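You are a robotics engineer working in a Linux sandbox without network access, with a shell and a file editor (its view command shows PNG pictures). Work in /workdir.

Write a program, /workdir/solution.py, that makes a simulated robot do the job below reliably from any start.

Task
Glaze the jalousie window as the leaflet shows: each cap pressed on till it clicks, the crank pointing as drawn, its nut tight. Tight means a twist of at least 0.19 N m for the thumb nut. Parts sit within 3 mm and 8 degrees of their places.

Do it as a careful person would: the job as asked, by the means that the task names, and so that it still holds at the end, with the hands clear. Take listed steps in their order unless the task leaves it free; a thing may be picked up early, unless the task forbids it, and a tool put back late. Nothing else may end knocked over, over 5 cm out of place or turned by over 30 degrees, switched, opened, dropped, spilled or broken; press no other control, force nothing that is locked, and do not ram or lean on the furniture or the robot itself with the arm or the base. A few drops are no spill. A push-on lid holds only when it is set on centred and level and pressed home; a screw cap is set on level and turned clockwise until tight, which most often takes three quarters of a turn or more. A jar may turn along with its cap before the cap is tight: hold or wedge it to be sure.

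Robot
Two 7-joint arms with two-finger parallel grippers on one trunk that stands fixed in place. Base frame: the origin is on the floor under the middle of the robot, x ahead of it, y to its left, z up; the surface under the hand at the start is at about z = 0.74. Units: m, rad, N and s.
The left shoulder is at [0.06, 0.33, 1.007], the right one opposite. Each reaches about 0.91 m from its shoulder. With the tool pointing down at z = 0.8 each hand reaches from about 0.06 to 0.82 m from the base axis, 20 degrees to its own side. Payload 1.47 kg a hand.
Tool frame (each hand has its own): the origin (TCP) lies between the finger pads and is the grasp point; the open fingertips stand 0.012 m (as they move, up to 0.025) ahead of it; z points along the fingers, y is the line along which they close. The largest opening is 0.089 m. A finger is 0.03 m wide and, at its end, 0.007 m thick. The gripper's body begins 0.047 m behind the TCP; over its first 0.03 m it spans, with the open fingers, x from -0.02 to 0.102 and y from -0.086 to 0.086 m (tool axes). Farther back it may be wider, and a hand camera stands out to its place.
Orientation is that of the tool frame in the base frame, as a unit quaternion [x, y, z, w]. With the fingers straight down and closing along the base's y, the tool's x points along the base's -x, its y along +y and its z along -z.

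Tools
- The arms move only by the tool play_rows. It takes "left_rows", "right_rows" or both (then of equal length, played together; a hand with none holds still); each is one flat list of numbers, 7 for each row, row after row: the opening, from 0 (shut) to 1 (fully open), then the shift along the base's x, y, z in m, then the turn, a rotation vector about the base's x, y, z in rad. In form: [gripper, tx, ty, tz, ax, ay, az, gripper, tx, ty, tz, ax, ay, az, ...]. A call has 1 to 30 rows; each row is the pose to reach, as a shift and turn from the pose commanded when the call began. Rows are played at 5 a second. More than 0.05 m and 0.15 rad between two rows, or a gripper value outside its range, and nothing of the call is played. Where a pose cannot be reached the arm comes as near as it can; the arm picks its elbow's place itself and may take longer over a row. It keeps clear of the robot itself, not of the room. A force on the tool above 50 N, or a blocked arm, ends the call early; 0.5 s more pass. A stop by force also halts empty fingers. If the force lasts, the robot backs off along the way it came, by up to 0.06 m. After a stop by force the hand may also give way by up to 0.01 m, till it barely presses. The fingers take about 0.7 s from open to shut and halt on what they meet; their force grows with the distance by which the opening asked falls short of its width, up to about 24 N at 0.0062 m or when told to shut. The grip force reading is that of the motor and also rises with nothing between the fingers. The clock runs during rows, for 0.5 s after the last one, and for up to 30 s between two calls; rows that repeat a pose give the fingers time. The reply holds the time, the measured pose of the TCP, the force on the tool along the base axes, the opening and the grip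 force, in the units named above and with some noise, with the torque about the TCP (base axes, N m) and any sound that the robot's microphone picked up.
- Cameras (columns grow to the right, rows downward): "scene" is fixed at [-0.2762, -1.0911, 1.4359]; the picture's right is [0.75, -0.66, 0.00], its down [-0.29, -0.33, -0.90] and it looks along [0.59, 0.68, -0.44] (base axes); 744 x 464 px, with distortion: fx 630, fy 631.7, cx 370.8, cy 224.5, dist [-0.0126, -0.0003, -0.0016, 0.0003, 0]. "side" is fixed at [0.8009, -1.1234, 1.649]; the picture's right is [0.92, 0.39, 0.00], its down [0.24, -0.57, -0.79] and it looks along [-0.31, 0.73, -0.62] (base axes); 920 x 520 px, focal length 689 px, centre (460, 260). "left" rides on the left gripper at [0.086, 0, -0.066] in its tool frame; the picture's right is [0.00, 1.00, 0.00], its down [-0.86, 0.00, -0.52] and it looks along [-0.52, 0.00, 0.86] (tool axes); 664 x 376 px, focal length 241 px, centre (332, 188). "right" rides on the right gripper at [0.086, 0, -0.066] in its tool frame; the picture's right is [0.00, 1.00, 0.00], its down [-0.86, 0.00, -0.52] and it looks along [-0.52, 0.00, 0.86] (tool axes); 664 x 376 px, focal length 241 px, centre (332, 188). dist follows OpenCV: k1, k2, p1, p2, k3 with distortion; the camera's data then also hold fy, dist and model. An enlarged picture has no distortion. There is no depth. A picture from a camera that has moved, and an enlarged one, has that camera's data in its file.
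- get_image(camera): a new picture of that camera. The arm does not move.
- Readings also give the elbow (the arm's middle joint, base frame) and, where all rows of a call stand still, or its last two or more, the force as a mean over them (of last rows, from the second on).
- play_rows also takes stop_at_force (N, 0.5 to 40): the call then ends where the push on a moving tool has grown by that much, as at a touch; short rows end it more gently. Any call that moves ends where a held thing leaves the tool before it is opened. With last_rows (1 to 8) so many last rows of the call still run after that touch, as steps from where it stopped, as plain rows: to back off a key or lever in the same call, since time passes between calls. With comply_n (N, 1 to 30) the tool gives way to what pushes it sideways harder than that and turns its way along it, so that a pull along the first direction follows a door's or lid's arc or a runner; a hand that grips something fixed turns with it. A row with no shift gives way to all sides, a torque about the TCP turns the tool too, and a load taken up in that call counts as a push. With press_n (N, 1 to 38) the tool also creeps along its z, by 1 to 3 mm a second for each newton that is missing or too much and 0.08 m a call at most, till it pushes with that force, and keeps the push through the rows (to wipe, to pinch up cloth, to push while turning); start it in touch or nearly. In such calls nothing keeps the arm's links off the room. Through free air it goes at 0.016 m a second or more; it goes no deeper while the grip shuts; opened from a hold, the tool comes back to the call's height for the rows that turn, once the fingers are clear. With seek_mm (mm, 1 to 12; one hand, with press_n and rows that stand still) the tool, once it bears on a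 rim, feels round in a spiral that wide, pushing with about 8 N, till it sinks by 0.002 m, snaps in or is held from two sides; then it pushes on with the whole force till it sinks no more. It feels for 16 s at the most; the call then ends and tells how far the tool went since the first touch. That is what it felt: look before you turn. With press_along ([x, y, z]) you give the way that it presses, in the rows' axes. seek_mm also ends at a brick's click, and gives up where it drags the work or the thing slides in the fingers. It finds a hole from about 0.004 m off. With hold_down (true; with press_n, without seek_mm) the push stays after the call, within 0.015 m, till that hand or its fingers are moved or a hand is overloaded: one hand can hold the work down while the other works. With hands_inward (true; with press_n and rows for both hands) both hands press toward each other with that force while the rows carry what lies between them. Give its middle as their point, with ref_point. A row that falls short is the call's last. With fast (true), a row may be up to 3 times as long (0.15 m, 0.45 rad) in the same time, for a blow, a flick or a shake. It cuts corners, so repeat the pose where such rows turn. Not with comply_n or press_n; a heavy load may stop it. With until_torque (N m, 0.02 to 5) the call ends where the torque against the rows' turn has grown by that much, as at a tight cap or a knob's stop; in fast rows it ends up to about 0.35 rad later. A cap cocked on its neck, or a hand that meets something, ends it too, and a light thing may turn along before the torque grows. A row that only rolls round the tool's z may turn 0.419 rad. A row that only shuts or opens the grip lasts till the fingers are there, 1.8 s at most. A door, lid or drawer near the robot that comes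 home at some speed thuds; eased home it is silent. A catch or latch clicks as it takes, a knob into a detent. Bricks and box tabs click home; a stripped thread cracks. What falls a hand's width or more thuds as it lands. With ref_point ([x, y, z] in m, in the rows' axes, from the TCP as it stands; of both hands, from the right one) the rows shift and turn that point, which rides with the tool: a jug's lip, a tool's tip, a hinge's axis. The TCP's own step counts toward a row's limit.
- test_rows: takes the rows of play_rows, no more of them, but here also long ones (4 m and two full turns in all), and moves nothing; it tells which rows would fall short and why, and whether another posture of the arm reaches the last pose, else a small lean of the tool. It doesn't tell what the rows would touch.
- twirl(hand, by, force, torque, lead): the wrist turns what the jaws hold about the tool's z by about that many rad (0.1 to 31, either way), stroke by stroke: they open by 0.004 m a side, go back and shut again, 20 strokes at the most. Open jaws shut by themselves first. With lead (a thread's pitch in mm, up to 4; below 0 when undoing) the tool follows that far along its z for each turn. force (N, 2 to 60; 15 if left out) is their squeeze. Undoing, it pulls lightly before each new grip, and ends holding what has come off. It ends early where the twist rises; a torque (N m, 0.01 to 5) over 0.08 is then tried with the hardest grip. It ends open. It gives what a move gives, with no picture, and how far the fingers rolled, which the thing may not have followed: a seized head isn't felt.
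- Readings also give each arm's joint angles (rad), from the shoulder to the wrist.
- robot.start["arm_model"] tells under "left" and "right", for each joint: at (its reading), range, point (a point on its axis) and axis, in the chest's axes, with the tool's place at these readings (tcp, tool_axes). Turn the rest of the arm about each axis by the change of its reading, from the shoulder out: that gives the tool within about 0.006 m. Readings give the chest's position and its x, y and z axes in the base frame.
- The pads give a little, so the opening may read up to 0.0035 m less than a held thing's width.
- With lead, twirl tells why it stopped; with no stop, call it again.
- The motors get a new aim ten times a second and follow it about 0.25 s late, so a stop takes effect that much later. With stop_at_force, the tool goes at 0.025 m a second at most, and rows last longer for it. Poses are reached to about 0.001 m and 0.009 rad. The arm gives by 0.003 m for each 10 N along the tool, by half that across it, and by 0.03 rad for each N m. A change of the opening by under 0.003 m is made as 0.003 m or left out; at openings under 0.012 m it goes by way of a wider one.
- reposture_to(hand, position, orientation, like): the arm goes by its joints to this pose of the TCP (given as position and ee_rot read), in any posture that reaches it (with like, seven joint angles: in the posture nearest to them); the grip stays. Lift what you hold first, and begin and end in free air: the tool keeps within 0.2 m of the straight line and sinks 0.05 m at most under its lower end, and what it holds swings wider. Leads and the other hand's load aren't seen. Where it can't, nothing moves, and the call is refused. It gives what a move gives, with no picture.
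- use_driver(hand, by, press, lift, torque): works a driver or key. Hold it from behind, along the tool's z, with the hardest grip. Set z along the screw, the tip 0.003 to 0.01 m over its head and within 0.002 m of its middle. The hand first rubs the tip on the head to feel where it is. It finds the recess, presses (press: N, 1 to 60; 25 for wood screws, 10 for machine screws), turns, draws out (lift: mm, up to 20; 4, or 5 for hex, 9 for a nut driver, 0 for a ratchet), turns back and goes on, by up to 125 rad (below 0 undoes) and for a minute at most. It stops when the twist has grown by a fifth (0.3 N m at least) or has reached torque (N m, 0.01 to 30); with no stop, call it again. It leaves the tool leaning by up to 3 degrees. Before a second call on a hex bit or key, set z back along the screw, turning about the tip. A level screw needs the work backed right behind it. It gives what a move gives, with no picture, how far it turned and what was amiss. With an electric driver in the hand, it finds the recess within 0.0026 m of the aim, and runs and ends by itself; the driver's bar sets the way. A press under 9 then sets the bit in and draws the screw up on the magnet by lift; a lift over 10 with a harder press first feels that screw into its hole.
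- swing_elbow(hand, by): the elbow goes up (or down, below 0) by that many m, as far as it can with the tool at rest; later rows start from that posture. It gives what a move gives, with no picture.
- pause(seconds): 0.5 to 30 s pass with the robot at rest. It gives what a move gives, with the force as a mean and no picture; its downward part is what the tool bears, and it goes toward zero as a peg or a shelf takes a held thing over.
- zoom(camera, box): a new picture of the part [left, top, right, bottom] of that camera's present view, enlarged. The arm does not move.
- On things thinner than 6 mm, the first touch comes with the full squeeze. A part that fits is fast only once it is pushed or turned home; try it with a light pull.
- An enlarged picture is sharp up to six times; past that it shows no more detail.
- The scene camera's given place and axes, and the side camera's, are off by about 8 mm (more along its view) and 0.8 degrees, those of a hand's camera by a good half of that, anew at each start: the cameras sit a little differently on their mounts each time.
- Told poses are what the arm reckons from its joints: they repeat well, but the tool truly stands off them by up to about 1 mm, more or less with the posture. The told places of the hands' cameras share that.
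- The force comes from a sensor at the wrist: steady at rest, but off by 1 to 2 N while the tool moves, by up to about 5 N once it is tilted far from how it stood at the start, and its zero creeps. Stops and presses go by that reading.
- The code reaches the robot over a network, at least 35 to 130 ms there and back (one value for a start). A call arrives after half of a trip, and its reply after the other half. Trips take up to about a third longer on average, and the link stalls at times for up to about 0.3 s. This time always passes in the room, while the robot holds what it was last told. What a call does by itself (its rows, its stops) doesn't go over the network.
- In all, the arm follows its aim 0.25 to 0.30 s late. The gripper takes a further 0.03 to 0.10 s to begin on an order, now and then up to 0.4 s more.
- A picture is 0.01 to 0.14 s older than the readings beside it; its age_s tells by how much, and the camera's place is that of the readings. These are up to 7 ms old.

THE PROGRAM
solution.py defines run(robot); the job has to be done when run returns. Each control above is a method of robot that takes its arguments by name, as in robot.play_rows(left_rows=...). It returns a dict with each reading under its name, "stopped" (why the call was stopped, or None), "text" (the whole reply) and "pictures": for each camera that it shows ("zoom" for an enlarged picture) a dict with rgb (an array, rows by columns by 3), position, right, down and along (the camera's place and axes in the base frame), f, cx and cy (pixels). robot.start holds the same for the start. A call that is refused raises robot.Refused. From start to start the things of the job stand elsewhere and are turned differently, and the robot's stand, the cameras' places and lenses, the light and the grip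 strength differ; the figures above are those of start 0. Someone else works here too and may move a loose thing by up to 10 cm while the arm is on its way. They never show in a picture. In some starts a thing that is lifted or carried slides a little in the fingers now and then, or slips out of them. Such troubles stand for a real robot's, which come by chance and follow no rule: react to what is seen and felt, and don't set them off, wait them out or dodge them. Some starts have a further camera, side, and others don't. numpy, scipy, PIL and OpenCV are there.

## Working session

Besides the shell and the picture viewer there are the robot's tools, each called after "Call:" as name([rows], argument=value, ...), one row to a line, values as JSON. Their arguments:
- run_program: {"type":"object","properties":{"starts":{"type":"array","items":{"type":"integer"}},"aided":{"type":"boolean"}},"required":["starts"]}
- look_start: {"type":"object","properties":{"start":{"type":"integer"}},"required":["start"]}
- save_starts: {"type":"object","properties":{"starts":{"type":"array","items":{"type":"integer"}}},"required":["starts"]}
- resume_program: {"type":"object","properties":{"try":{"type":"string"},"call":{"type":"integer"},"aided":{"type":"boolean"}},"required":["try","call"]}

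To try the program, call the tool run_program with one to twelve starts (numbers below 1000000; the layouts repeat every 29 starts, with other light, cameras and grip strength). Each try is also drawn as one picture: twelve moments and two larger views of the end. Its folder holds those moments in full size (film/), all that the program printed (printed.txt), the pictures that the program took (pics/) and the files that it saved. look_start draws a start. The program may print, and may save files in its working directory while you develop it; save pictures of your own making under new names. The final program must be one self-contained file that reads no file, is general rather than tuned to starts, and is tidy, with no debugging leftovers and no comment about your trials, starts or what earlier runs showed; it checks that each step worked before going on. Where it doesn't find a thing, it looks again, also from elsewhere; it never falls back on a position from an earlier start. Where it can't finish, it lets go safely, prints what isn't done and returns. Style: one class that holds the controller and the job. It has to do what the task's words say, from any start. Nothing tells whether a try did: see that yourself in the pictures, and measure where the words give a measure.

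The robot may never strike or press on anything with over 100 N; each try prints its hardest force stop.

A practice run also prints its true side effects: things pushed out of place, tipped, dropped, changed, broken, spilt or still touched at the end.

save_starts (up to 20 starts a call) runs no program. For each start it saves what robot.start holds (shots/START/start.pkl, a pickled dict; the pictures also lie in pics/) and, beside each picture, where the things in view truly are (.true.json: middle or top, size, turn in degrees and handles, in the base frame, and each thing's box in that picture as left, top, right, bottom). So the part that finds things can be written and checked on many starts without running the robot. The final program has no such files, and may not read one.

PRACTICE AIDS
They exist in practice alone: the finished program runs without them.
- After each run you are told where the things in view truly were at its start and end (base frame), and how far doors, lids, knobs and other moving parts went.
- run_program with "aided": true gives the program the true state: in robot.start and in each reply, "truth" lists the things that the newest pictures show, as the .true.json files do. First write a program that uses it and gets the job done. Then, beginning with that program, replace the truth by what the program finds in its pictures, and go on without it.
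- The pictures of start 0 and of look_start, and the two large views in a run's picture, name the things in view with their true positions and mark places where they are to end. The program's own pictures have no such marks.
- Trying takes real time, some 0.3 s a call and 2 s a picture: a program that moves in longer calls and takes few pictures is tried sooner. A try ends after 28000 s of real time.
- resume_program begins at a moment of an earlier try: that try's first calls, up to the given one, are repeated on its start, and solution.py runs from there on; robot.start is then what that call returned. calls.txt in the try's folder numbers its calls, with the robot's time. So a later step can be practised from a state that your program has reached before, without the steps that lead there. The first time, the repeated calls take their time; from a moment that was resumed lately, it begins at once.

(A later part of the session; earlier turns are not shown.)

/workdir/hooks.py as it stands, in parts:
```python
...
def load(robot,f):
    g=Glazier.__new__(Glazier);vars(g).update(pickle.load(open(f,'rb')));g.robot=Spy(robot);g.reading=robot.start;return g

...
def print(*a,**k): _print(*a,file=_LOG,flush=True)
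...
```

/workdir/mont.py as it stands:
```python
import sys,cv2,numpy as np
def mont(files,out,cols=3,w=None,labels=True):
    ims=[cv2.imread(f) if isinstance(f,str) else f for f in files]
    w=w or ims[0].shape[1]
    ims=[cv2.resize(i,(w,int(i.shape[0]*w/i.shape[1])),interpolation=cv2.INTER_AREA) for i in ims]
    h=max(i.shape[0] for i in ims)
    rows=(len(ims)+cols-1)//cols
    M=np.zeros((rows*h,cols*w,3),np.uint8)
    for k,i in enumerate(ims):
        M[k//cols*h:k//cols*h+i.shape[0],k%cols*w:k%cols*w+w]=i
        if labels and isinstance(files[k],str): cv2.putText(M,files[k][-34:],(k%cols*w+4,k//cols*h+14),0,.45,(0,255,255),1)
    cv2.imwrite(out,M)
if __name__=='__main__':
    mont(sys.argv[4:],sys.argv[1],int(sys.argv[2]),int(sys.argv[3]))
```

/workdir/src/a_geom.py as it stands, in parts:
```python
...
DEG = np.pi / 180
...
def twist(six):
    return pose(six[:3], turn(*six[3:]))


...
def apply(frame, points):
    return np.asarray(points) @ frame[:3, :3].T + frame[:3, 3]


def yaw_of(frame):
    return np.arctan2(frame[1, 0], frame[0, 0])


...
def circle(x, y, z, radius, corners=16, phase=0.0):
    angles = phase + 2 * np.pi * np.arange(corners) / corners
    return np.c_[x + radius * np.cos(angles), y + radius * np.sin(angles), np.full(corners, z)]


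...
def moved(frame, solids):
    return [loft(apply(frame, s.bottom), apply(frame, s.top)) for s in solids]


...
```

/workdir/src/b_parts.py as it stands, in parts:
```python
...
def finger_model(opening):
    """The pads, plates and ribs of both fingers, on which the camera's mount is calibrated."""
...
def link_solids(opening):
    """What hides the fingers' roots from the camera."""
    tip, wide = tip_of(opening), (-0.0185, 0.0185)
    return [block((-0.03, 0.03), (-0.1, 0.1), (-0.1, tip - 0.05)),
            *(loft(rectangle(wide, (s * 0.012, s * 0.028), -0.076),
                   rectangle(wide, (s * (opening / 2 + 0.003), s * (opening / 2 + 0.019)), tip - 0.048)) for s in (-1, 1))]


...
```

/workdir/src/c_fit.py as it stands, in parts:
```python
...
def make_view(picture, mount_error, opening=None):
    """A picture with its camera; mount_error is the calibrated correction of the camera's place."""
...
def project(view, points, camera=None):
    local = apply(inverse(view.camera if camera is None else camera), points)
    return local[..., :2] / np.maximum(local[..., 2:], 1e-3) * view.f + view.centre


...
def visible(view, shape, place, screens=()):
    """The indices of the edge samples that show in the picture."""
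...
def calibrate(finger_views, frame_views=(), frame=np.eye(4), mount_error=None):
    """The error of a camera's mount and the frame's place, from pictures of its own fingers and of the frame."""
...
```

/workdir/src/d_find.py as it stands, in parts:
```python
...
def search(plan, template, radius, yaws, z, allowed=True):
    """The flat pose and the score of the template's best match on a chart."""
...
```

```bash
cd /workdir; cat hooks.py; cat inject.py; cat t11.py t25.py t29.py; cat lg sm
```

```text
# ================= development hooks
import os,time,pickle,sys,traceback
np.set_printoptions(precision=1,suppress=True,linewidth=200)
DEV=Record(n=0,t0=time.time(),views=[],g=None,calls=0,verbose=False)
def mm(T): return np.r_[T[:3,3]*1e3,Rotation.from_matrix(T[:3,:3]).as_rotvec()/DEG].round(1)
def dump(v): return dict(rgb=cv2.imencode('.png',v.rgb)[1],told=v.told,camera=v.camera,f=v.f,centre=v.centre,opening=v.opening)
def show(v,items,tag):
    im=(255*(v.rgb[...,::-1]/255.)**.7).astype('uint8').copy()
    for m,T,*scr in items:
        for u in project(v,apply(T,m.points[visible(v,m,T,*scr)])): cv2.circle(im,tuple((u*16).astype(int)),12,(0,0,255),-1,cv2.LINE_AA,4)
    cv2.putText(im,tag,(4,16),0,.55,(255,255,0),2);DEV.n+=1;os.makedirs('fit',exist_ok=True);cv2.imwrite(f'fit/{DEV.n:03d}.jpg',im);return DEV.n
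class Spy:
    def __init__(s,r): s.r=r;s.start=r.start;s.Refused=r.Refused
    def __getattr__(s,n):
        def call(**k):
            o=getattr(s.r,n)(**k);DEV.calls+=1
            if n=='test_rows':
                if 'every row is in reach' not in o['text']: print(f'   [{DEV.calls}] test:',o['text'][:200])
            elif n not in('zoom','get_image'):
                if n=='reposture_to': print(f'   [{DEV.calls}] REPOSTURE',o[k['hand']+'_joint angles'])
                snd=[l for l in o['text'].split('\n') if any(w in l.lower() for w in('sound','click','thud','heard','crack','short'))]
                if o.get('stopped') or snd or DEV.verbose or n=='twirl': print(f'   [{DEV.calls}] t={o.get("t")} {n}',{a:b for a,b in k.items() if 'rows' not in a},'STOP' if o.get('stopped') else '',o.get('stopped') or '',(o['text'] if DEV.verbose>1 or n=='twirl' else snd))
            return o
        return call
_recognise=recognise
def recognise(v,kind,spots,scr):
    t=time.time();r=_recognise(v,kind,spots,scr)
    n=show(v,[(SHAPES[kind],r.place,scr)] if r else [],f'{kind} {r and r.lie}')
    pickle.dump(dict(view=dump(v),kind=kind,spots=spots,screens=scr,vscreens=v.screens),open(f'fit/{n:03d}.pkl','wb'))
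    print(f'   part#{n} {kind}',f'lie {r.lie} {mm(r.place)[[0,1,2]]} yaw {yaw_of(r.place@inverse(LIES[kind][r.lie].place))/DEG:.0f}' if r else f'none {mm(spots[0])[:2]}',f'{time.time()-t:.1f}s');return r
def save(g,name):
    pickle.dump({k:v for k,v in vars(g).items() if k not in('robot','reading')},open(f'{name}.pkl','wb'))
    print(f'== {name}: call {DEV.calls} t={g.reading["t"]:.0f} real={time.time()-DEV.t0:.0f}',flush=True)
def load(robot,f):
    g=Glazier.__new__(Glazier);vars(g).update(pickle.load(open(f,'rb')));g.robot=Spy(robot);g.reading=robot.start;return g

_LOG=open('log.txt','w')
_print=print
def print(*a,**k): _print(*a,file=_LOG,flush=True)
_fit=fit
def fit(views,shape,place,sigmas,reaches,screens=(),tries=None,pivot=None):
    r=_fit(views,shape,place,sigmas,reaches,screens,tries,pivot);who=sys._getframe(1).f_code.co_name
    if who=='<genexpr>' and shape is SHAPES['slat']: who='side'
    if who not in('fit_lying','<genexpr>') or who=='fit_lying' and sys._getframe(2).f_code.co_name=='come_down':
        P=place if pivot is None else pivot
        n=show(views[-1],[(shape,r.place,screens)],f'{who} m{r.merit:.2f} n{r.seen}')
        print(f'   fit#{n} [{DEV.calls}] {who} m{r.merit:.2f} n{r.seen} d',mm(inverse(P)@r.place@inverse(place)@P))
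        pickle.dump(dict(views=[dump(v) for v in views],place=place,found=r.place,pivot=pivot,screens=list(screens),vscreens=[v.screens for v in views]),open(f'fit/{n:03d}.pkl','wb'))
    return r
def desc(p):
    g=p.grasp;T=p.part.place@g.tool;return f"{p.part.kind} lie {p.part.lie} skew {g.skew/DEG:.0f} floor {g.floor*1e3:.0f} at {mm(p.part.place)[[0,1,5]]} {p.hand} cost {p.cost:.1f} pitch {g.pitch/DEG:.0f} slide {g.slide*1e3:.0f} w {g.width*1e3:.0f} open {p.opening*1e3:.0f} head {wrap(lean_and_spin(T[:3,:3])[1]+np.pi)/DEG:.0f}"
_take=Glazier.take
def take(s,plan,ready=False):
    print(f' take [{DEV.calls}]','ready' if ready else 'any',desc(plan));_take(s,plan,ready);print('   lifted t=',s.reading['t'],round(s.opening(plan.hand)*1e3,1),s.reading[plan.hand+'_grasp_force'],s.reading[plan.hand+'_force'])
Glazier.take=take
def guarded(f):
    def run(robot):
        try: f(robot)
        except Exception: print(traceback.format_exc());_print(traceback.format_exc()[-300:])
        _print('real',round(time.time()-DEV.t0))
    return run
def truth(g,hand,*names):
    for t in g.robot.get_image(camera=hand).get('truth') or []:
        if any(n in t['name'] for n in names): print('   truth',t['name'],t['centre'],'yaw',t['yaw'],'tilt',t['tilt'],t['foot_top_z'])
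_attempt=Glazier.attempt
def attempt(s,task,step):
    r=_attempt(s,task,step);save(s,task.replace(' ','_'));return r
Glazier.attempt=attempt
DEV.truth=None
_lower=Glazier.lower
def lower(s,hand,seat,height,force,step=.001):
    r=_lower(s,hand,seat,height,force,step)
    if s.load[hand].kind!='slat' or height<0 or r>height+.002: print(f'   [{DEV.calls}] lower to {height*1e3:.1f} f{force} -> {r*1e3:.1f}',mm(inverse(seat)@s.tool(hand)@s.load[hand].held),s.reading[hand+'_force'],'STOP' if s.reading['stopped'] else '')
    return r
Glazier.lower=lower
_drag=Glazier.drag
def drag(s,plan):
    print(f' drag [{DEV.calls}]',plan.hand,plan.part.kind,mm(plan.part.place)[[0,1,5]],plan.way*1e3,round(plan.grasp.cost,2));_drag(s,plan)
Glazier.drag=drag
import random
INJ=Record(rng=None,carry=0,drops=set(),armed=False)
_take2=Glazier.take
def take(s,plan,ready=False):
    _take2(s,plan,ready)
    if ready:
        INJ.carry+=1;INJ.armed=INJ.carry in INJ.drops or plan.part.kind in INJ.drops;INJ.drops.discard(plan.part.kind)
Glazier.take=take
_play=Glazier.play
def play(s,hand,poses,**o):
    if INJ.armed and hand in s.load and o.get('fast') and len(poses)>5:
        INJ.armed=False;k=INJ.rng.randint(len(poses)//2,len(poses)-1)
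        rows=np.reshape(s.rows(hand,poses[:k+1])[hand+'_rows'],(-1,7));rows[max(0,k-2):,0]=(s.load[hand].width+.012)/WIDEST
        s.reading=s.robot.play_rows(**{hand+'_rows':rows.ravel().tolist()},**o)
        r=dict(s.robot.play_rows(**{hand+'_rows':[0.]*7}));r['stopped']='the held thing left the tool'
        print('INJECT drop',s.load[hand].kind,'at',mm(inverse(s.frame)@s.tool(hand))[:3]);return s.heed(hand,r)
    return _play(s,hand,poses,**o)
Glazier.play=play
_aim=Glazier.aim
def aim(s,hand,*a):
    seat=_aim(s,hand,*a)
    if s.load[hand].kind=='crank' and INJ.skew: print('INJECT skew',INJ.skew);seat=seat@flat(0,0,0,INJ.skew*DEG);INJ.skew=0
    return seat
Glazier.aim=aim
@guarded
def run(robot):
    INJ.rng=r=random.Random(str(robot.start['right_joint angles'])+str(robot.start['pictures']['scene']['rgb'][:5,:5].tolist()))
    INJ.drops={r.randint(1,8),r.choice(['crank','nut'])};INJ.skew=r.choice([-5,5,4,0]);print('INJECT plan',INJ.drops,INJ.skew)
    Glazier(Spy(robot)).glaze()
_scan9=Glazier.scan
def scan(s,*a,**k):
    if s.reading['t']>1500: raise SystemError('too long')
    return _scan9(s,*a,**k)
Glazier.scan=scan
import glob,pickle,time,sys,re
exec(''.join(open(f).read() for f in sorted(glob.glob('/workdir/src/[a-f]_*.py'))))
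np.set_printoptions(precision=2,suppress=True,linewidth=200)
def undump(d,vs=None):
    rgb=cv2.imdecode(d['rgb'],1);tool=d['told']@inverse(CAMERA_MOUNT)
    return Record(rgb=rgb,smooth=cv2.GaussianBlur(np.sqrt(255.0*rgb.astype(np.float32)),(0,0),0.8),told=d['told'],camera=d['camera'],tool=tool,f=d['f'],centre=d['centre'],opening=d['opening'],screens=moved(tool,finger_solids(d['opening'],.003)) if vs is None else vs)
def crop(v,P,r=.025,n=160):
    c=project(v,P+.008*UP);s=r*v.f/apply(inverse(v.camera),P)[2]
    im=cv2.warpAffine(v.rgb,np.array([[n/2/s,0,n/2-c[0]*n/2/s],[0,n/2/s,n/2-c[1]*n/2/s]]),(n,n),flags=cv2.INTER_CUBIC)
    return (255*np.clip(im[...,::-1]/140.,0,1)**.7).astype('uint8').copy()
if __name__=='__main__':
    ims=[]
    for d,ns in (('034_start33',(28,29,30,161,169,172)),('034_start35',(26,57,185)),('034_start37',(23,29,30,34,65,90,261,272)),('034_start40',(27,34,49,58)),('034_start43',(21,31,148))):
        for n in ns:
            D=pickle.load(open(f'runs/{d}/fit/{n:03d}.pkl','rb'));v=undump(D['view']);im=crop(v,D['spots'][0][:3,3]);cv2.putText(im,f'{d[-2:]}#{n}',(2,12),0,.45,(255,0,0));ims.append(im)
    for t,P in (('cap0',(.5,-.5)),('cap1',(.5,-.5)),('nut0',(.6,-.52)),('nut1',(.6,-.52))):
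        for i in range(4):
            v=undump(pickle.load(open(f'runs/033_start38/{t}_{i}.pkl','rb')));im=crop(v,np.array([*P,.74]));cv2.putText(im,f'{t}_{i}',(2,12),0,.45,(255,0,0));ims.append(im)
    cv2.imwrite('v/a.png',np.vstack([np.hstack(ims[i*8:i*8+8]) for i in range(5)]))
exec(open('/workdir/t11.py').read().split("if __name__")[0])
def get(r,n):
    D=pickle.load(open(f'runs/{r}/fit/{n:03d}.pkl','rb'));return Record(**{**D,'view':undump(D['view'],D['vscreens'])})
if __name__=='__main__':
  for r,n in(('036_start40',34),('036_start39',22),('036_start33',169),('036_start36',30)):
    s=get(r,n);F=fit_lies(s.view,s.kind,s.spots,s.screens);G=fit_lies(s.view,s.kind,[flat(*apply(F[0].place,0.007*UP)[:2],s.spots[0][2,3],0)],s.screens)
    print(r,n,s.spots[0][:2,3]*1e3)
    for A in F,G: print('  ',[(k,round(float(b.merit),2),b.seen,(b.place[:2,3]*1e3).round().tolist()) for k in range(len(LIES[s.kind])) for b in [max((f for f in A if f.lie==k),key=lambda f:f.merit)]],share_in_sight(s.view,s.kind,A[0]))
  for d in sorted(glob.glob('runs/03[46]_*')):
    out=[]
    for l in open(d+'/log.txt'):
        m=re.match(r'\s+part#(\d+) (nut|crank) (lie 0 \[ *(\S+) +(\S+)|none)',l)
        if m and (m[4] or m[1]=='169'):
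            s=get(d[5:],int(m[1]));P=np.array([float(m[4]),float(m[5]),752])/1e3 if m[4] else np.array([.45,-.2274,.753])
            u,v=np.round(project(s.view,P+circle(0,0,0,.0085))).astype(int).T;k=in_picture(s.view,np.c_[u,v]);u,v=u[k],v[k]
            out.append((m[2],np.median(s.view.rgb[v,u],0).astype(int).tolist(),round(float(np.median(yellowness(s.view)[v,u])),2)))
    print(d[5:],min((o for o in out if o[0]=='nut'),key=lambda o:o[2]),max((o for o in out if o[0]=='crank'),key=lambda o:o[1][0]),max((o[2] for o in out if o[0]=='crank')))
exec(open('/workdir/t25.py').read().split("if __name__==")[0])
def wide(r,n):
    D=pickle.load(open(f'runs/{r}/fit/{n:03d}.pkl','rb'));return undump(D['views'][0],D['vscreens'][0])
if __name__=='__main__':
  for r,n in (('040_start58',220),('040_start58',225),('040_start58',222),('040_start61',221),('040_start71',205),('040_start71',211)):
    s=get(r,n);F=fit_lies(s.view,s.kind,s.spots,s.screens);G=fit_lies(s.view,s.kind,[flat(*apply(F[0].place,0.007*UP)[:2],s.spots[0][2,3],0)],s.screens)
    print(r,n,[(b.lie,round(float(b.merit),2),round(support(s.view,s.kind,b.place,s.screens),2),b.seen,round(yaw_of(b.place)/DEG),underside_shows(s.view,s.kind,b.place,s.screens)) for b in G[:4]])
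  ims=[]
  for r,n in (('040_start61',219),('040_start71',203),('040_start71',210),('040_start58',219)):
    v=wide(r,n);top=table_top(v,.74);im=chart(v,v.rgb,.74)[...,::-1].astype('uint8').copy()
    cv2.drawContours(im,cv2.findContours(top.astype('uint8'),0,1)[0],-1,(0,0,255),1);ims.append(im[::-1,::-1])
  cv2.imwrite('v/a.png',np.vstack([np.hstack(ims[:2]),np.hstack(ims[2:])]))
#!/bin/bash
# last log, shortened
d=${1:-$(ls -d /workdir/runs/* | tail -1)}; [ -d "$d" ] || d=$(ls -d /workdir/runs/$1* | tail -1)
sed -e 's/stopped in row \([0-9]*\) ([a-z]* hand): the force on the tool changed by as much as was asked.*got/row \1 force/' -e "s/'stop_at_force'/f/" -e 's/play_rows //' -e 's/  */ /g' -e 's/\[ /[/g' $d/log.txt | cut -c1-${W:-200}
#!/bin/bash
# summary of all logs of a run
for d in /workdir/runs/$1_*; do echo "### $(basename $d)  $(grep '^==' $d/log.txt | tail -1)"; grep -E '^[A-Za-z]|left the tool|thud|crack|50 N|^  twist' $d/log.txt | sed -e 's/; the commanded pose is now the measured one//' -e 's/  */ /g' | cut -c1-${W:-170}; done
```

```bash
cd /workdir; W=150 ./lg runs/043_start58 | sed -n '/INJECT drop/,$p' | grep -v 'sight_frame' | head -70; echo ======; W=150 ./lg runs/043_start60 | sed -n '/INJECT drop/,$p' | grep -v 'sight_frame' | head -50
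```

```text
INJECT drop cap at [-104.9 105.5 184.9]
near cap 2: the cap slipped from the fingers
 part#147 nut lie 0 [544.1 -528. 739.7] yaw -2 1.3s
 part#148 cap lie 0 [383.9 -42. 739.7] yaw -1 2.3s
 part#149 cap lie 0 [469.9 -305. 739.7] yaw 61 2.4s
 part#150 cap lie 0 [524. -263. 739.7] yaw 65 2.7s
 part#153 crank lie 0 [317. -287.6 739.7] yaw -7 8.5s
 take [364] ready cap lie 0 skew 0 floor 4 at [469.9 -305. 60.5] right cost 0.1 pitch 20 slide 0 w 20 open 34 head 61
 fit#154 [369] fit_lying m0.53 n92 d [1.1 0.1 0.1 -0. -0. -0.5]
 lifted t= 519.8 20.0 27.7 [0.6, 0.1, -0.2]
 fit#156 [379] check_load m0.65 n79 d [-0.4 0.5 0.5 -0. 0.4 0. ]
 fit#157 [379] aim m0.42 n183 d [-0.1 0.1 0.1 0. -0. 0. ]
 [383] t=529.4 {f: 3} STOP row 12 force []
 [383] lower to -4.0 f3 -> 2.3 [0.1 0.2 2.3 -0. 0.1 -0.4] [0.5, 0.3, 0.8] STOP
 [384] t=533.8 {'press_n': 16, 'seek_mm': 3, 'press_along': [0, 0, -1]} STOP stopped in row 8 (right hand): it sank and bears again, or is held from t
 fit#158 [387] confirm m0.70 n92 d [0.3 0.6 3.3 -0.3 2.4 -0.1]
== near_cap_2: call 387 t=536 real=560
 take [387] ready cap lie 0 skew 0 floor 4 at [524. -263. 64.5] right cost 0.6 pitch 20 slide -4 w 20 open 34 head 65
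 fit#159 [390] fit_lying m0.55 n92 d [0.9 -0.2 0.1 0. -0. -0.6]
 lifted t= 546.2 20.0 28.2 [0.5, -0.2, 0.2]
 fit#161 [400] check_load m0.62 n79 d [-0.6 0.3 -0.7 0. 0.5 -0.1]
 fit#162 [400] aim m0.27 n185 d [-0.4 0.3 0.1 0.1 -0. 0. ]
 [404] t=555.0 {f: 3} STOP row 10 force []
 [404] lower to -4.0 f3 -> 3.7 [0.2 -0.2 3.7 0. -0.2 0.1] [0.2, -0.1, 0.2] STOP
 [405] t=559.8 {'press_n': 16, 'seek_mm': 3, 'press_along': [0, 0, -1]} STOP stopped in row 8 (right hand): it sank and bears again, or is held from t
 fit#163 [408] confirm m0.63 n92 d [-0. 0.4 3.7 0.6 2.2 -0.6]
== near_cap_3: call 408 t=562 real=583
near cap 4: no part that is needed is in sight and in reach
 part#165 crank lie 0 [317. -288.4 739.7] yaw -7 9.3s
 part#166 nut lie 0 [546.6 -530.3 739.7] yaw 0 1.8s
 part#167 cap lie 0 [384.5 -41.4 739.7] yaw 0 4.5s
near cap 4: no part that is needed is in sight and in reach
 part#169 nut lie 0 [546.4 -529.7 739.7] yaw 1 1.7s
 part#170 cap lie 0 [383.5 -40.8 739.7] yaw -1 2.8s
 part#173 crank lie 0 [317. -286.6 739.8] yaw -8 9.9s
near cap 4: no part that is needed is in sight and in reach
 part#175 nut lie 0 [543.9 -529.7 739.7] yaw 1 3.2s
 part#176 cap none [358. -292.] 2.8s
 part#177 cap lie 0 [383.7 -41.3 739.7] yaw -0 4.6s
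 part#179 crank lie 0 [316.3 -287.4 739.7] yaw -7 5.8s
near cap 4: no part that is needed is in sight and in reach
 part#181 nut lie 0 [544.8 -528.4 739.7] yaw -2 1.3s
 part#182 cap lie 0 [384. -42. 739.7] yaw 0 3.0s
 part#184 crank lie 0 [316.7 -286.9 739.8] yaw -7 6.3s
near cap 4: no part that is needed is in sight and in reach
 part#186 nut lie 0 [546.6 -530. 739.7] yaw 1 1.2s
 part#187 cap lie 0 [383.8 -40.6 739.7] yaw -1 1.9s
 part#190 crank lie 0 [317.2 -286.8 739.7] yaw -8 5.9s
near cap 4: no part that is needed is in sight and in reach
 part#192 crank lie 0 [315.8 -287.2 739.7] yaw -7 4.7s
 part#193 nut lie 0 [544.2 -528. 739.7] yaw -1 1.5s
 part#194 cap lie 0 [384. -41.3 739.7] yaw -1 2.1s
near cap 4: no part that is needed is in sight and in reach
 part#196 nut lie 0 [546.1 -529.3 739.7] yaw 3 1.3s
 part#197 cap lie 0 [383.5 -41.1 739.7] yaw -2 3.1s
 part#199 crank lie 0 [316.6 -287.1 739.7] yaw -7 10.5s
near cap 4: no part that is needed is in sight and in reach
== near_cap_4: call 473 t=671 real=763
Not done: near cap 4, the crank, the thumb nut
======
INJECT drop cap at [-105.9 -43.5 165.8]
near cap 3: the cap slipped from the fingers
 part#171 crank lie 0 [333.8 -131.8 739.3] yaw -29 10.3s
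 part#172 nut lie 0 [621.4 -59.2 739.3] yaw -1 2.6s
 part#173 cap lie 3 [387.6 128.8 756.1] yaw 49 3.9s
 part#174 cap lie 0 [510.3 -63.4 739.3] yaw 0 4.7s
 take [386] ready cap lie 0 skew 0 floor 4 at [510.3 -63.4 0.1] right cost 0.7 pitch 20 slide 0 w 23 open 37 head 90
 fit#175 [389] fit_lying m0.59 n94 d [0. 0.7 0.1 -0. -0. -0.3]
 lifted t= 541.2 22.8 28.0 [0.9, -0.1, 0.4]
 fit#177 [397] check_load m0.48 n79 d [-0.5 -0.1 1.3 0. -0.8 -0. ]
 fit#178 [397] aim m0.29 n175 d [0.3 0.9 -0. -0. 0. -0. ]
 [401] t=550.1 {f: 3} STOP row 13 force []
 [401] lower to -4.0 f3 -> 1.8 [0.2 0.1 1.8 -0.2 -0.1 -0.1] [0.8, 0.3, 1.5] STOP
 [402] t=554.2 {'press_n': 16, 'seek_mm': 3, 'press_along': [0, 0, -1]} STOP stopped in row 8 (right hand): it sank and bears again, or is held from t
 fit#179 [405] confirm m0.66 n94 d [0.3 0.7 2.2 -0.7 -0.6 -0. ]
== near_cap_3: call 405 t=556 real=605
near cap 4: no part that is needed is in sight and in reach
 part#181 nut lie 0 [623.4 -59.7 739.3] yaw -0 1.7s
 part#182 cap lie 3 [388.3 129.5 756.1] yaw 50 4.5s
 part#184 crank lie 0 [334.4 -131.7 739.4] yaw -29 8.6s
near cap 4: no part that is needed is in sight and in reach
 part#186 crank lie 0 [332.9 -133. 739.3] yaw -29 6.0s
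 part#187 nut lie 0 [620.5 -60.5 739.3] yaw 0 1.3s
 part#188 cap lie 2 [393.1 122.8 750.8] yaw -131 3.4s
 drag [421] right cap [393.1 122.8 -31.7] [55. 0. 0.] 0.5
 fit#189 [424] fit_lying m0.26 n109 d [2.4 3.4 0. 0. 0. -0.4]
 part#191 cap lie 3 [379.7 120. 756.2] yaw 63 2.5s
near cap 4: no part that is needed is in sight and in reach
 part#193 nut lie 0 [621.7 -60.5 739.3] yaw 0 1.3s
 part#194 cap none [360. -146.] 2.2s
 part#195 cap lie 3 [379.3 118.8 756.1] yaw 63 2.8s
 part#197 crank lie 0 [333.3 -130.9 739.4] yaw -29 6.6s
near cap 4: no part that is needed is in sight and in reach
 part#199 nut lie 0 [624.4 -60.7 739.3] yaw -2 1.3s
 part#200 cap none [370. -152.] 3.1s
 part#201 cap lie 3 [380.6 120.2 756.1] yaw 63 4.9s
 part#203 crank lie 0 [334.7 -132.5 739.4] yaw -29 9.4s
near cap 4: no part that is needed is in sight and in reach
 part#205 crank lie 0 [333.6 -131.6 739.3] yaw -29 5.9s
 part#206 nut lie 0 [621. -58.9 739.3] yaw 0 1.3s
 part#207 cap lie 3 [379.2 120.1 756.1] yaw 63 2.1s
near cap 4: no part that is needed is in sight and in reach
 part#209 nut lie 0 [623.1 -58.9 739.3] yaw -1 1.1s
 part#210 cap lie 3 [380.3 120.5 756.1] yaw 63 2.0s
 part#212 crank lie 0 [334.8 -132.1 739.4] yaw -29 4.9s
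near cap 4: no part that is needed is in sight and in reach
 part#214 crank lie 0 [333.8 -131.6 739.3] yaw -29 4.1s
 part#215 nut lie 0 [621.1 -59.2 739.3] yaw -0 1.2s
 part#216 cap lie 1 [385.7 116.6 749.3] yaw -119 2.0s
 drag [475] right cap [385.7 116.6 -89.7] [27.7 11.5 0. ] 1.65
```

```bash
cd /workdir; W=150 ./lg runs/043_start61 | sed -n '/== near_cap_4/,$p' | grep -v 'sight_frame' | head -60; grep -n "crank" runs/043_start61/log.txt | head -5
```

```text
== near_cap_4: call 552 t=844 real=838
 take [552] ready crank lie 0 skew 0 floor 2 at [463.5 -337. 58.9] right cost 0.2 pitch 20 slide 0 w 24 open 38 head -121
 fit#207 [555] fit_lying m0.27 n195 d [3.4 4.8 0.1 -0. -0. -0. ]
the crank: a crank is no longer where it lay
 part#209 crank lie 0 [464. -337.5 741. ] yaw 59 5.3s
 part#210 nut lie 0 [578.3 -286.2 740.9] yaw 4 1.2s
 take [562] ready crank lie 0 skew 0 floor 2 at [464. -337.5 58.8] right cost 0.2 pitch 20 slide 0 w 24 open 38 head -121
 fit#211 [565] fit_lying m0.27 n195 d [3. 5.4 0.1 0. -0. 0.1]
the crank: a crank is no longer where it lay
 part#213 crank lie 0 [463.6 -337.1 741. ] yaw 59 5.2s
 part#214 nut lie 0 [577.5 -285.1 740.9] yaw 3 1.2s
 take [572] ready crank lie 0 skew 0 floor 2 at [463.6 -337.1 58.9] right cost 0.2 pitch 20 slide 0 w 24 open 38 head -121
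 fit#215 [575] fit_lying m0.28 n191 d [3.2 4.9 0.1 0. -0. -0. ]
the crank: a crank is no longer where it lay
 part#217 crank lie 0 [463.9 -337.2 741. ] yaw 59 6.7s
 part#218 nut lie 0 [577.9 -285.4 740.9] yaw 6 1.2s
 take [582] ready crank lie 0 skew 0 floor 2 at [463.9 -337.2 58.8] right cost 0.2 pitch 20 slide 0 w 24 open 38 head -121
 fit#219 [585] fit_lying m0.27 n195 d [3.2 5.3 0.1 -0. -0. 0.1]
the crank: a crank is no longer where it lay
 part#221 crank lie 0 [462.6 -335.9 741. ] yaw 59 5.2s
 part#222 nut lie 0 [575.9 -284.2 741. ] yaw -4 1.2s
 take [592] ready crank lie 0 skew 0 floor 2 at [462.6 -335.9 58.9] right cost 0.2 pitch 20 slide 0 w 24 open 38 head -121
 fit#223 [595] fit_lying m0.27 n195 d [4.4 3.7 0.1 0. -0. 0. ]
the crank: a crank is no longer where it lay
 part#225 crank lie 0 [463.1 -337.3 741. ] yaw 59 5.8s
 part#226 nut lie 0 [577.3 -285.4 740.9] yaw 5 1.2s
 take [602] ready crank lie 0 skew 0 floor 2 at [463.1 -337.3 58.9] right cost 0.2 pitch 20 slide 0 w 24 open 38 head -121
 fit#227 [605] fit_lying m0.27 n195 d [4.2 5.3 0.1 -0. -0. 0.1]
the crank: a crank is no longer where it lay
 part#229 crank lie 0 [463.7 -337. 741. ] yaw 59 5.0s
 part#230 nut lie 0 [577.8 -285.8 740.9] yaw 8 1.1s
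 take [612] ready crank lie 0 skew 0 floor 2 at [463.7 -337. 58.8] right cost 0.2 pitch 20 slide 0 w 24 open 38 head -121
 fit#231 [615] fit_lying m0.26 n195 d [3.5 4.7 0.1 -0. -0. 0.2]
the crank: a crank is no longer where it lay
 part#233 crank lie 0 [462.8 -336.2 741. ] yaw 59 5.0s
 part#234 nut lie 0 [576.1 -284.7 740.9] yaw -6 1.1s
 take [622] ready crank lie 0 skew 0 floor 2 at [462.8 -336.2 58.9] right cost 0.2 pitch 20 slide 0 w 24 open 38 head -121
 fit#235 [625] fit_lying m0.28 n195 d [4.2 4. 0.2 0. -0. -0. ]
the crank: a crank is no longer where it lay
== the_crank: call 625 t=1001 real=974
Not done: the crank, the thumb nut
23:   part#22 crank lie 5 [604.5  86.7 756.6] yaw 38 13.9s
55: take [109] any crank lie 5 skew 0 floor 2 at [604.5  86.7 -23.7] left cost -2.7 pitch 30 slide 0 w 22 open 40 head 38
60:   part#43 crank lie 0 [ 463.3 -334.7  740.9] yaw 59 12.4s
219:   part#157 crank lie 0 [ 464.1 -336.9  741. ] yaw 59 13.3s
278:   part#189 crank lie 0 [ 463.1 -340.4  741. ] yaw 59 9.3s
```

```bash
cd /workdir; W=150 ./lg runs/043_start61 | grep -E "fit_lying|find_window|check_load|aim" | head -60; ls runs/043_start61; rm -f v/a.png; python3 mont.py v/a.png 2 700 runs/043_start61/fit/207.jpg runs/043_start61/fit/209.jpg runs/043_start61/fit/208.jpg runs/043_start61/fit/211.jpg
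```

```text
 fit#1 [27] find_window m0.30 n1072 d [2.7 -3.2 -0.4 -0. -0. -0.2]
 fit#2 [32] find_window m0.30 n1065 d [-4.8 -0.2 8. 0. -0. 0.3]
 fit#32 [56] fit_lying m0.52 n92 d [-0.1 -0.3 0. -0. -0. -0.2]
 fit#35 [74] fit_lying m0.49 n94 d [3.6 -1.8 0.1 0. -0. -0.7]
 fit#38 [95] fit_lying m0.44 n94 d [0.4 0.2 0.1 0. -0. 0.5]
 fit#41 [114] fit_lying m0.30 n144 d [3.6 2.2 -0.1 -0. -0. -0.6]
 fit#44 [131] fit_lying m0.65 n92 d [4.3 2. -0. 0. -0. -0.6]
 fit#47 [148] fit_lying m0.44 n94 d [0.7 2.2 0.1 -0. -0. 0.2]
 fit#50 [167] fit_lying m0.34 n119 d [3.5 1.3 0.1 -0. 0. -0.5]
 fit#53 [180] fit_lying m0.41 n92 d [-1.5 -0.1 0.1 0. -0. -0.1]
 fit#140 [306] fit_lying m0.55 n92 d [3.6 2.2 -0. 0. -0. -0.2]
 fit#142 [316] check_load m0.41 n79 d [-0.1 -0.4 -0.9 0. -1. -0. ]
 fit#143 [316] aim m0.36 n168 d [0.1 -0. 0. -0. -0. -0. ]
 fit#145 [325] fit_lying m0.63 n92 d [2.5 2.3 -0. 0. 0. -0.2]
 fit#147 [335] check_load m0.64 n79 d [0.8 -0.6 -2. -0. -0.8 -0. ]
 fit#148 [335] aim m0.35 n162 d [-0.1 -0.1 -0. -0. -0. 0. ]
 fit#150 [348] fit_lying m0.49 n92 d [1.6 -1.1 0.1 -0. -0. -0.2]
 fit#152 [358] check_load m0.64 n79 d [-1.4 0.3 2.3 0. 0.3 -0. ]
 fit#153 [358] aim m0.30 n163 d [-0.1 -0. -0. -0. -0. -0. ]
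 fit#155 [371] fit_lying m0.53 n92 d [3.4 3.2 0. 0. 0. 0.6]
 fit#167 [405] fit_lying m0.55 n92 d [2.1 -1. 0.1 -0. -0. -0.4]
 fit#169 [415] check_load m0.61 n79 d [-1.8 0. 2.4 0. 0.1 -0. ]
 fit#170 [415] aim m0.32 n161 d [-0. -0.2 -0. -0. -0. 0. ]
 fit#172 [426] fit_lying m0.42 n92 d [1.2 -1.1 0.1 -0. 0. 0.3]
 fit#174 [436] check_load m0.61 n79 d [-0.8 0.4 3. -0. 0.2 0.1]
 fit#175 [436] aim m0.31 n150 d [-0.6 -0.1 0.1 0. -0. -0. ]
 fit#177 [447] fit_lying m0.50 n92 d [0. 4. 0. -0. -0. 0.5]
 fit#179 [457] check_load m0.62 n79 d [-0.2 0.7 2.2 -0. -0.3 0.1]
 fit#180 [457] aim m0.29 n156 d [-0.5 -0.1 0. -0. -0. -0. ]
 fit#182 [468] fit_lying m0.49 n94 d [1.2 -1.9 0.1 0. -0. -0.1]
 fit#184 [478] check_load m0.42 n79 d [0.1 -0.1 2.5 0. 1.1 -0. ]
 fit#185 [478] aim m0.36 n147 d [0.3 -0.2 0.1 0. 0. -0. ]
 fit#187 [489] fit_lying m0.48 n92 d [5.7 -0.1 0. 0. 0. 0.8]
 fit#192 [500] fit_lying m0.34 n119 d [5. 4. 0.1 -0. 0. -4.9]
 fit#199 [517] fit_lying m0.39 n92 d [3.8 0.4 0. 0. 0. 0.6]
 fit#202 [534] fit_lying m0.42 n92 d [1.7 -1.4 0. -0. -0. -0.5]
 fit#204 [544] check_load m0.48 n79 d [-0.9 0.6 1.5 0. 0.5 0. ]
 fit#205 [544] aim m0.29 n150 d [-0.6 0.3 0. 0. -0. 0. ]
 fit#207 [555] fit_lying m0.27 n195 d [3.4 4.8 0.1 -0. -0. -0. ]
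 fit#211 [565] fit_lying m0.27 n195 d [3. 5.4 0.1 0. -0. 0.1]
 fit#215 [575] fit_lying m0.28 n191 d [3.2 4.9 0.1 0. -0. -0. ]
 fit#219 [585] fit_lying m0.27 n195 d [3.2 5.3 0.1 -0. -0. 0.1]
 fit#223 [595] fit_lying m0.27 n195 d [4.4 3.7 0.1 0. -0. 0. ]
 fit#227 [605] fit_lying m0.27 n195 d [4.2 5.3 0.1 -0. -0. 0.1]
 fit#231 [615] fit_lying m0.26 n195 d [3.5 4.7 0.1 -0. -0. 0.2]
 fit#235 [625] fit_lying m0.28 n195 d [4.2 4. 0.2 0. -0. -0. ]
calls.txt
clearing_the_frame.pkl
far_cap_1.pkl
far_cap_2.pkl
far_cap_3.pkl
far_cap_4.pkl
film
film.png
fit
log.txt
near_cap_1.pkl
near_cap_2.pkl
near_cap_3.pkl
near_cap_4.pkl
pics
printed.txt
slat_1.pkl
slat_2.pkl
slat_3.pkl
slat_4.pkl
solution.py
the_crank.pkl
```

View /workdir/v/a.png

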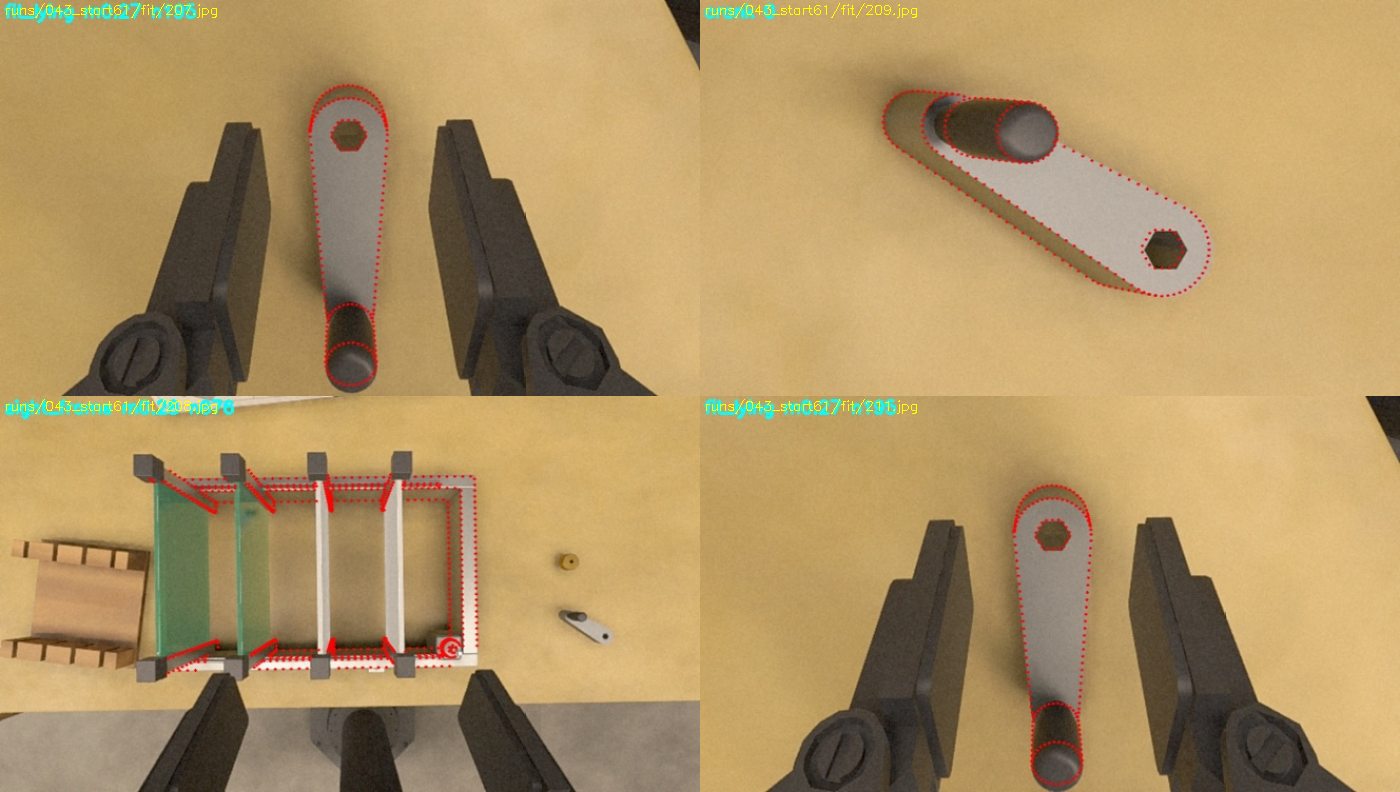

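```bash
cd /workdir; cat > t37.py <<'E'
exec(open('/workdir/t11.py').read().split("if __name__")[0])
for d in sorted(glob.glob('runs/0[34][0-9]_*')):
    try: S=pickle.load(open(d+'/clearing_the_frame.pkl','rb'))
    except Exception as e: continue
    ds=[np.hypot(*map(float,m.groups())) for l in open(d+'/log.txt') if (m:=re.search(r'fit_lying m0\.[2-9]\d n\d+ d \[ *(\S+) +(\S+)',l))]
    F=S['frame'];print(d[5:],(F[:3,3]*1e3).round(1),round(yaw_of(F)/DEG,2),'R',(S['mount_error']['right']*1e3).round(1),'L',(S['mount_error']['left']*1e3).round(1),np.percentile(ds,[50,90]).round(1) if ds else '')
E
python3 t37.py | cut -c1-200; cat runs/043_start61/printed.txt | head -30; ls shots | head -50
```

```text
030_start29 [464.9  -5.5 739.6] 0.07 R [-3.4 -0.9  0.9  7.5  3.4  3.8] L [ 0.4  0.2 -4.3 -4.7 -5.5 12.8] 
030_start30 [414.8 146.2 739.5] 0.06 R [-0.9 -3.9 -3.1 -0.3 -1.8 -1.1] L [-1.3  1.8 -3.8  2.7 -0.1 -3.6] 
030_start32 [565.3  94.2 737. ] 0.07 R [-2.4  4.7 -6.3 -3.1 -6.8  0.3] L [ 3.8 -1.6 -3.3  3.8 -1.6  7. ] 
030_start33 [564.3  93.7 736.9] 0.18 R [ 0.8  0.1  1.8 -1.   4.2 -8.8] L [-6.5 -2.9  0.1  4.4 -0.6  0.9] 
030_start36 [464.4  -5.3 739.7] 0.06 R [-4.   0.5  4.6  0.2 11.3  1.9] L [ 0.   1.6  7.9  3.4 -7.6 -3.6] 
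030_start37 [465.7  -6.  738.5] 0.11 R [-2.6 -0.1 -1.7 -6.1  6.2  0.3] L [  2.8  -0.1 -10.6  -1.9   3.1   1.7] 
030_start38 [566.3 -56.1 739.9] -0.16 R [-2.  -5.8  2.9  1.6  7.   4.4] L [ 1.1 -2.5 -8.2 -0.4 -2.2 11. ] 
030_start39 [565.  -55.6 740.1] 0.01 R [-0.4  1.2 -4.2 -8.2  2.9  3.2] L [ 0.9 -0.1 -4.1  1.1 -7.6  4. ] 
030_start40 [613.8 -56.3 739.1] 0.4 R [ 0.  -0.8  6.2  3.8 -7.7 -0. ] L [ 0.4 -3.1 -3.   1.3 -5.6 -6.9] 
030_start41 [515.5 244.3 738.8] 0.12 R [  2.6   2.4   1.5 -10.6   2.7  -5. ] L [ 0.3 -3.2  3.6 -9.5 -1.5  1.9] 
030_start42 [615.1  -5.8 739.2] -0.01 R [ 3.3 -2.3  4.4 -7.2 -3.5 -4.8] L [ 1.1 -2.2 -0.8 -7.5  2.5 -0.8] 
030_start43 [616.7  43.4 739.7] -0.02 R [-1.3 -0.9 -5.1  3.4  7.6 -0.6] L [ 0.9 -1.9  8.5  1.6  4.8 -3.3] 
034_start33 [564.6  94.7 738.3] 0.17 R [ 1.1  0.1  1.7 -0.6  1.5 -8.5] L [-6.7 -2.8  0.1  5.1  1.   0.4] [1.4 3. ]
034_start35 [565.1  44.8 739.9] 0.16 R [ 3.   3.3 10.4 -8.2  7.7  1.7] L [-1.2  0.6  2.7  7.8 -3.   4.2] [0.8 1.4]
034_start37 [466.4  -4.5 739.8] 0.02 R [-2.2  0.1 -1.8 -3.9  2.9  1. ] L [  2.6  -0.1 -10.6  -1.9   5.1   1.3] [0.9 2.6]
034_start40 [614.2 -55.9 739.1] 0.38 R [ 0.2 -0.6  6.6  5.3 -9.4  0.6] L [ 0.4 -3.  -3.   2.3 -5.4 -7.3] [1.5 3.4]
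034_start41 [515.7 245.1 739.9] 0.03 R [  2.9   2.4   1.5 -10.5   0.5  -4.3] L [ 0.2 -3.1  3.5 -8.2 -0.5  1.6] [0.9 3.1]
034_start43 [616.2  43.3 739.7] -0.08 R [-1.4 -1.  -5.1  2.7  8.4 -0.7] L [ 0.8 -2.   8.6  1.2  6.4 -3.4] [0.9 1.7]
036_start29 [464.7  -5.5 739.8] 0.05 R [-3.4 -1.   0.9  7.   4.   3.7] L [ 0.2  0.2 -4.3 -5.1 -3.3 12.3] [1.7 2.1]
036_start30 [414.8 146.  739.7] 0.1 R [-0.8 -3.9 -3.1 -0.  -2.1 -1.2] L [-1.5  1.8 -3.8  1.9  1.6 -3.9] [0.7 1.5]
036_start31 [464.5 194.4 739.9] 0.02 R [-3.3 -2.2  0.2 -1.2 -3.   0.8] L [-3.1 -2.7 -2.3 -1.4  5.8 -1. ] [1.5 1.9]
036_start32 [566.4  95.4 739.4] -0.0 R [ -2.    4.9  -6.8  -0.5 -10.6   1.2] L [ 3.6 -1.6 -3.5  3.8 -0.1  6.8] [1.1 1.8]
036_start33 [563.7  94.9 738.2] 0.15 R [ 1.3 -0.   1.8 -2.5  0.2 -8.4] L [-6.8 -2.9  0.1  4.2  1.3  0.6] [1.6 2.4]
036_start34 [514.9  44.7 739.3] 0.05 R [-0.9 -2.1  8.9 -0.3  4.4  1.7] L [ 0.6 -0.5 -0.3  0.5 -1.7  3.6] [1.2 1.8]
036_start36 [464.6  -5.4 739.7] 0.11 R [-4.   0.5  4.7  0.7 11.3  1.4] L [-0.1  1.4  7.9  2.3 -6.5 -3.7] [1.5 2.4]
036_start39 [565.2 -55.2 739.9] 0.02 R [-0.3  1.2 -3.9 -7.7  2.   3.2] L [ 0.9 -0.  -4.2  1.2 -7.1  4.2] [1.  1.6]
036_start40 [613.9 -55.8 739. ] 0.4 R [ 0.1 -0.8  6.7  4.  -8.9  0.3] L [ 0.2 -3.  -3.1  2.  -4.  -7.2] [2.3 3.6]
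040_start58 [464.7  -5.4 739.8] 0.14 R [-3.6 -0.3  0.7 -2.  -2.1  2.8] L [-3.2 -5.5 -2.4 -3.4 -2.1  1.5] [1.2 1.6]
040_start59 [415.1 145.8 740.2] 0.01 R [-1.4 -0.1  1.2 -2.2 -3.6  2.2] L [-0.2 -0.1  0.   7.6 -2.9 -1.6] [0.9 1.8]
040_start60 [465.  195.7 739.3] 0.06 R [-4.1  5.1 -0.2  0.4  0.4  7.9] L [ -1.3  -3.2 -11.    4.6 -11.2  -5.4] [0.7 2. ]
040_start61 [564.9  94.4 738.9] 0.14 R [-1.  -7.   8.1  3.   2.3 11.3] L [ 2.6  0.8  3.5 -0.5 -0.7  4.5] [1.5 2.6]
040_start63 [514.3  44.8 739.4] 0.12 R [-0.1 -3.   1.5 -1.8 -2.1 -2.1] L [-0.2 -0.1 -3.7 -7.   3.9  9.2] [2.  2.6]
040_start66 [464.4  -5.6 739.6] 0.12 R [-4.  -0.2 -8.4 -5.5  0.9  8.7] L [ 1.7 -2.3  1.5 -5.1  2.   6. ] [1.5 2.2]
040_start69 [617.2 -55.  739.6] -0.03 R [ 1.  -2.4 -7.2  0.3  0.9 -0.8] L [1.9 1.6 1.8 9.  3.3 0.9] [1.5 2.9]
040_start71 [614.3  -5.3 739.8] 0.11 R [ 4.6  1.5  5.   0.7 -2.4  1.5] L [-0.6  0.8 -7.3 -6.   4.2 -1.4] [1.1 2.2]
043_start58 [464.5  -5.5 739.7] 0.16 R [-3.5 -0.4  0.8 -3.1 -2.4  2.8] L [-3.1 -5.6 -2.4 -4.2 -2.5  1.8] [1.4 1.9]
043_start59 [415.3 145.5 740. ] 0.02 R [-1.4  0.   1.  -1.1 -3.5  1.7] L [-0.2 -0.  -0.3  8.  -3.1 -1.9] [0.6 1.6]
043_start60 [465.5 195.4 739.3] -0.04 R [-4.   5.2 -0.2  1.  -0.4  8.1] L [ -1.2  -3.3 -11.    4.3 -12.   -5.1] [1.7 3.7]
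043_start61 [562.3  94.3 740.9] 0.16 R [-1.  -4.7  4.1  2.7  2.  10.6] L [ 2.5  0.7  3.6 -1.  -0.5  4. ] [4.1 6.2]
043_start62 [566.2  94.8 739.7] 0.21 R [-2.2  0.3 -4.3 -3.2  7.2 -2.1] L [-0.4 -1.5  6.8 -0.4  3.6 -5.3] [1.1 3.4]
043_start64 [564.6  44.4 739.9] 0.16 R [ 4.3  5.3  2.   1.1 -2.5 -1.4] L [-1.3  0.1 -0.8  4.4  3.3 12. ] [1.  1.7]
043_start69 [616.7 -55.7 739.5] 0.01 R [ 0.8 -2.5 -7.1 -1.3  2.6 -1.2] L [1.9 1.6 2.  9.9 3.6 0.7] [1.5 2.5]
043_start71 [614.3  -5.3 740. ] 0.2 R [ 4.5  1.5  4.9  0.7 -1.9  1.2] L [-0.6  0.6 -7.2 -7.6  4.5 -1.5] [1.  1.7]
real 978
0
1
10
11
12
13
14
2
3
4
5
6
7
8
9
```

```bash
cd /workdir; ls runs/043_start61/pics | head -30; cat runs/043_start61/pics/$(ls runs/043_start61/pics | grep json | sed -n 5p); head -34 runs/043_start61/calls.txt | cut -c1-140; ls *.py | tr '\n' ' '; grep -l calibrate t*.py
```

```text
000_left.json
000_left.png
000_right.json
000_right.png
000_scene.json
000_scene.png
000_side.json
000_side.png
004_left.json
004_left.png
008_zoom.json
008_zoom.png
011_zoom.json
011_zoom.png
012_zoom.json
012_zoom.png
013_left.json
013_left.png
018_right.json
018_right.png
021_zoom.json
021_zoom.png
025_zoom.json
025_zoom.png
026_zoom.json
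026_zoom.png
027_right.json
027_right.png
030_left.json
030_left.png
{"position": [0.5501, 0.4503, 1.2098], "right": [-0.005, -1.0, -0.0035], "down": [-1.0, 0.005, 0.0045], "along": [-0.0045, 0.0035, -1.0], "f": 241.4, "cx": 332.0, "cy": 188.0, "age_s": 0.019}1 0.2 s test_rows
2 3.5 s play_rows
3 4.6 s play_rows
4 4.7 s get_image
5 6.0 s play_rows
6 7.1 s pause
7 7.2 s zoom
8 8.5 s play_rows
9 9.7 s pause
10 9.8 s zoom
11 9.9 s zoom
12 10.3 s get_image
13 10.5 s test_rows
14 13.8 s play_rows
15 14.9 s play_rows
16 15.0 s get_image
17 16.3 s play_rows
18 17.4 s pause
19 17.6 s zoom
20 18.8 s play_rows
21 20.0 s pause
22 20.1 s zoom
23 20.3 s zoom
24 20.7 s get_image
25 21.2 s test_rows
26 22.6 s play_rows
27 22.7 s get_image
28 23.3 s test_rows
29 25.0 s play_rows
30 25.2 s test_rows
31 26.4 s play_rows
32 26.5 s get_image
33 27.8 s test_rows
34 29.6 s play_rows
dev.py e1.py e10.py e11.py e12.py e13.py e2.py e3.py e4.py e5.py e6.py e7.py e8.py e9.py fitdim.py fitfing.py fitparts.py full.py hooks.py inject.py lib0.py mont.py off.py smoke.py solution.py t1.py t10.py t11.py t12.py t13.py t14.py t15.py t16.py t17.py t18.py t19.py t2.py t20.py t21.py t22.py t23.py t24.py t25.py t26.py t27.py t28.py t29.py t3.py t30.py t31.py t32.py t33.py t34.py t35.py t36.py t37.py t4.py t5.py t6.py t7.py t8.py t9.py tri.py truth.py vis0.py t4.py
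```

```bash
cd /workdir; cat > t38.py <<'E'
exec(open('/workdir/t11.py').read().split("if __name__")[0])
import json,os
def pic(f):
    d=json.load(open(f));d['rgb']=cv2.imread(f[:-4]+'png')[...,::-1].copy();return d
def calset(run):
    fs=sorted(f for f in glob.glob(f'{run}/pics/*.json') if not os.path.basename(f).startswith('000'))
    z=[f for f in fs if 'zoom' in f][:6];out={}
    for h,zs in (('left',z[:3]),('right',z[3:])):
        w=[f for f in fs if f.endswith(h+'.json') and f>zs[-1]][:2]
        out[h]=Record(fingers=[make_view(pic(f),np.zeros(6),o) for f,o in zip(zs,(0.035,.0888,.0888))],wide=[make_view(pic(f),np.zeros(6),.0888) for f in w])
    return out
def over(v,e):
    v.camera=v.told@twist(e);m=finger_model(v.opening);v.screens=moved(v.tool,link_solids(v.opening))
    im=(255*(v.rgb[...,::-1]/255.)**.5).astype('uint8').copy()
    for u in project(v,apply(v.tool,m.points[visible(v,m,v.tool)])): cv2.circle(im,tuple((u*16).astype(int)),12,(0,0,255),-1,cv2.LINE_AA,4)
    return im
if __name__=='__main__':
    rows=[]
    for r in ('043_start61','040_start61'):
        c=calset('runs/'+r)['right'];t=time.time();R=calibrate(c.fingers);print(r,R.mount_error*1e3,R.merit,time.time()-t)
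        rows.append(np.hstack([over(v,R.mount_error) for v in c.fingers]))
    cv2.imwrite('v/a.png',np.vstack(rows))
E
rm -f v/a.png; python3 t38.py
```

```text
043_start61 [-0.94 -2.13 -0.67  4.89  1.74 11.74] 0.2961687758820864 0.2354593276977539
040_start61 [-0.95 -6.59  7.29  8.48  1.65 11.51] 0.48362955099708904 0.22552895545959473
```

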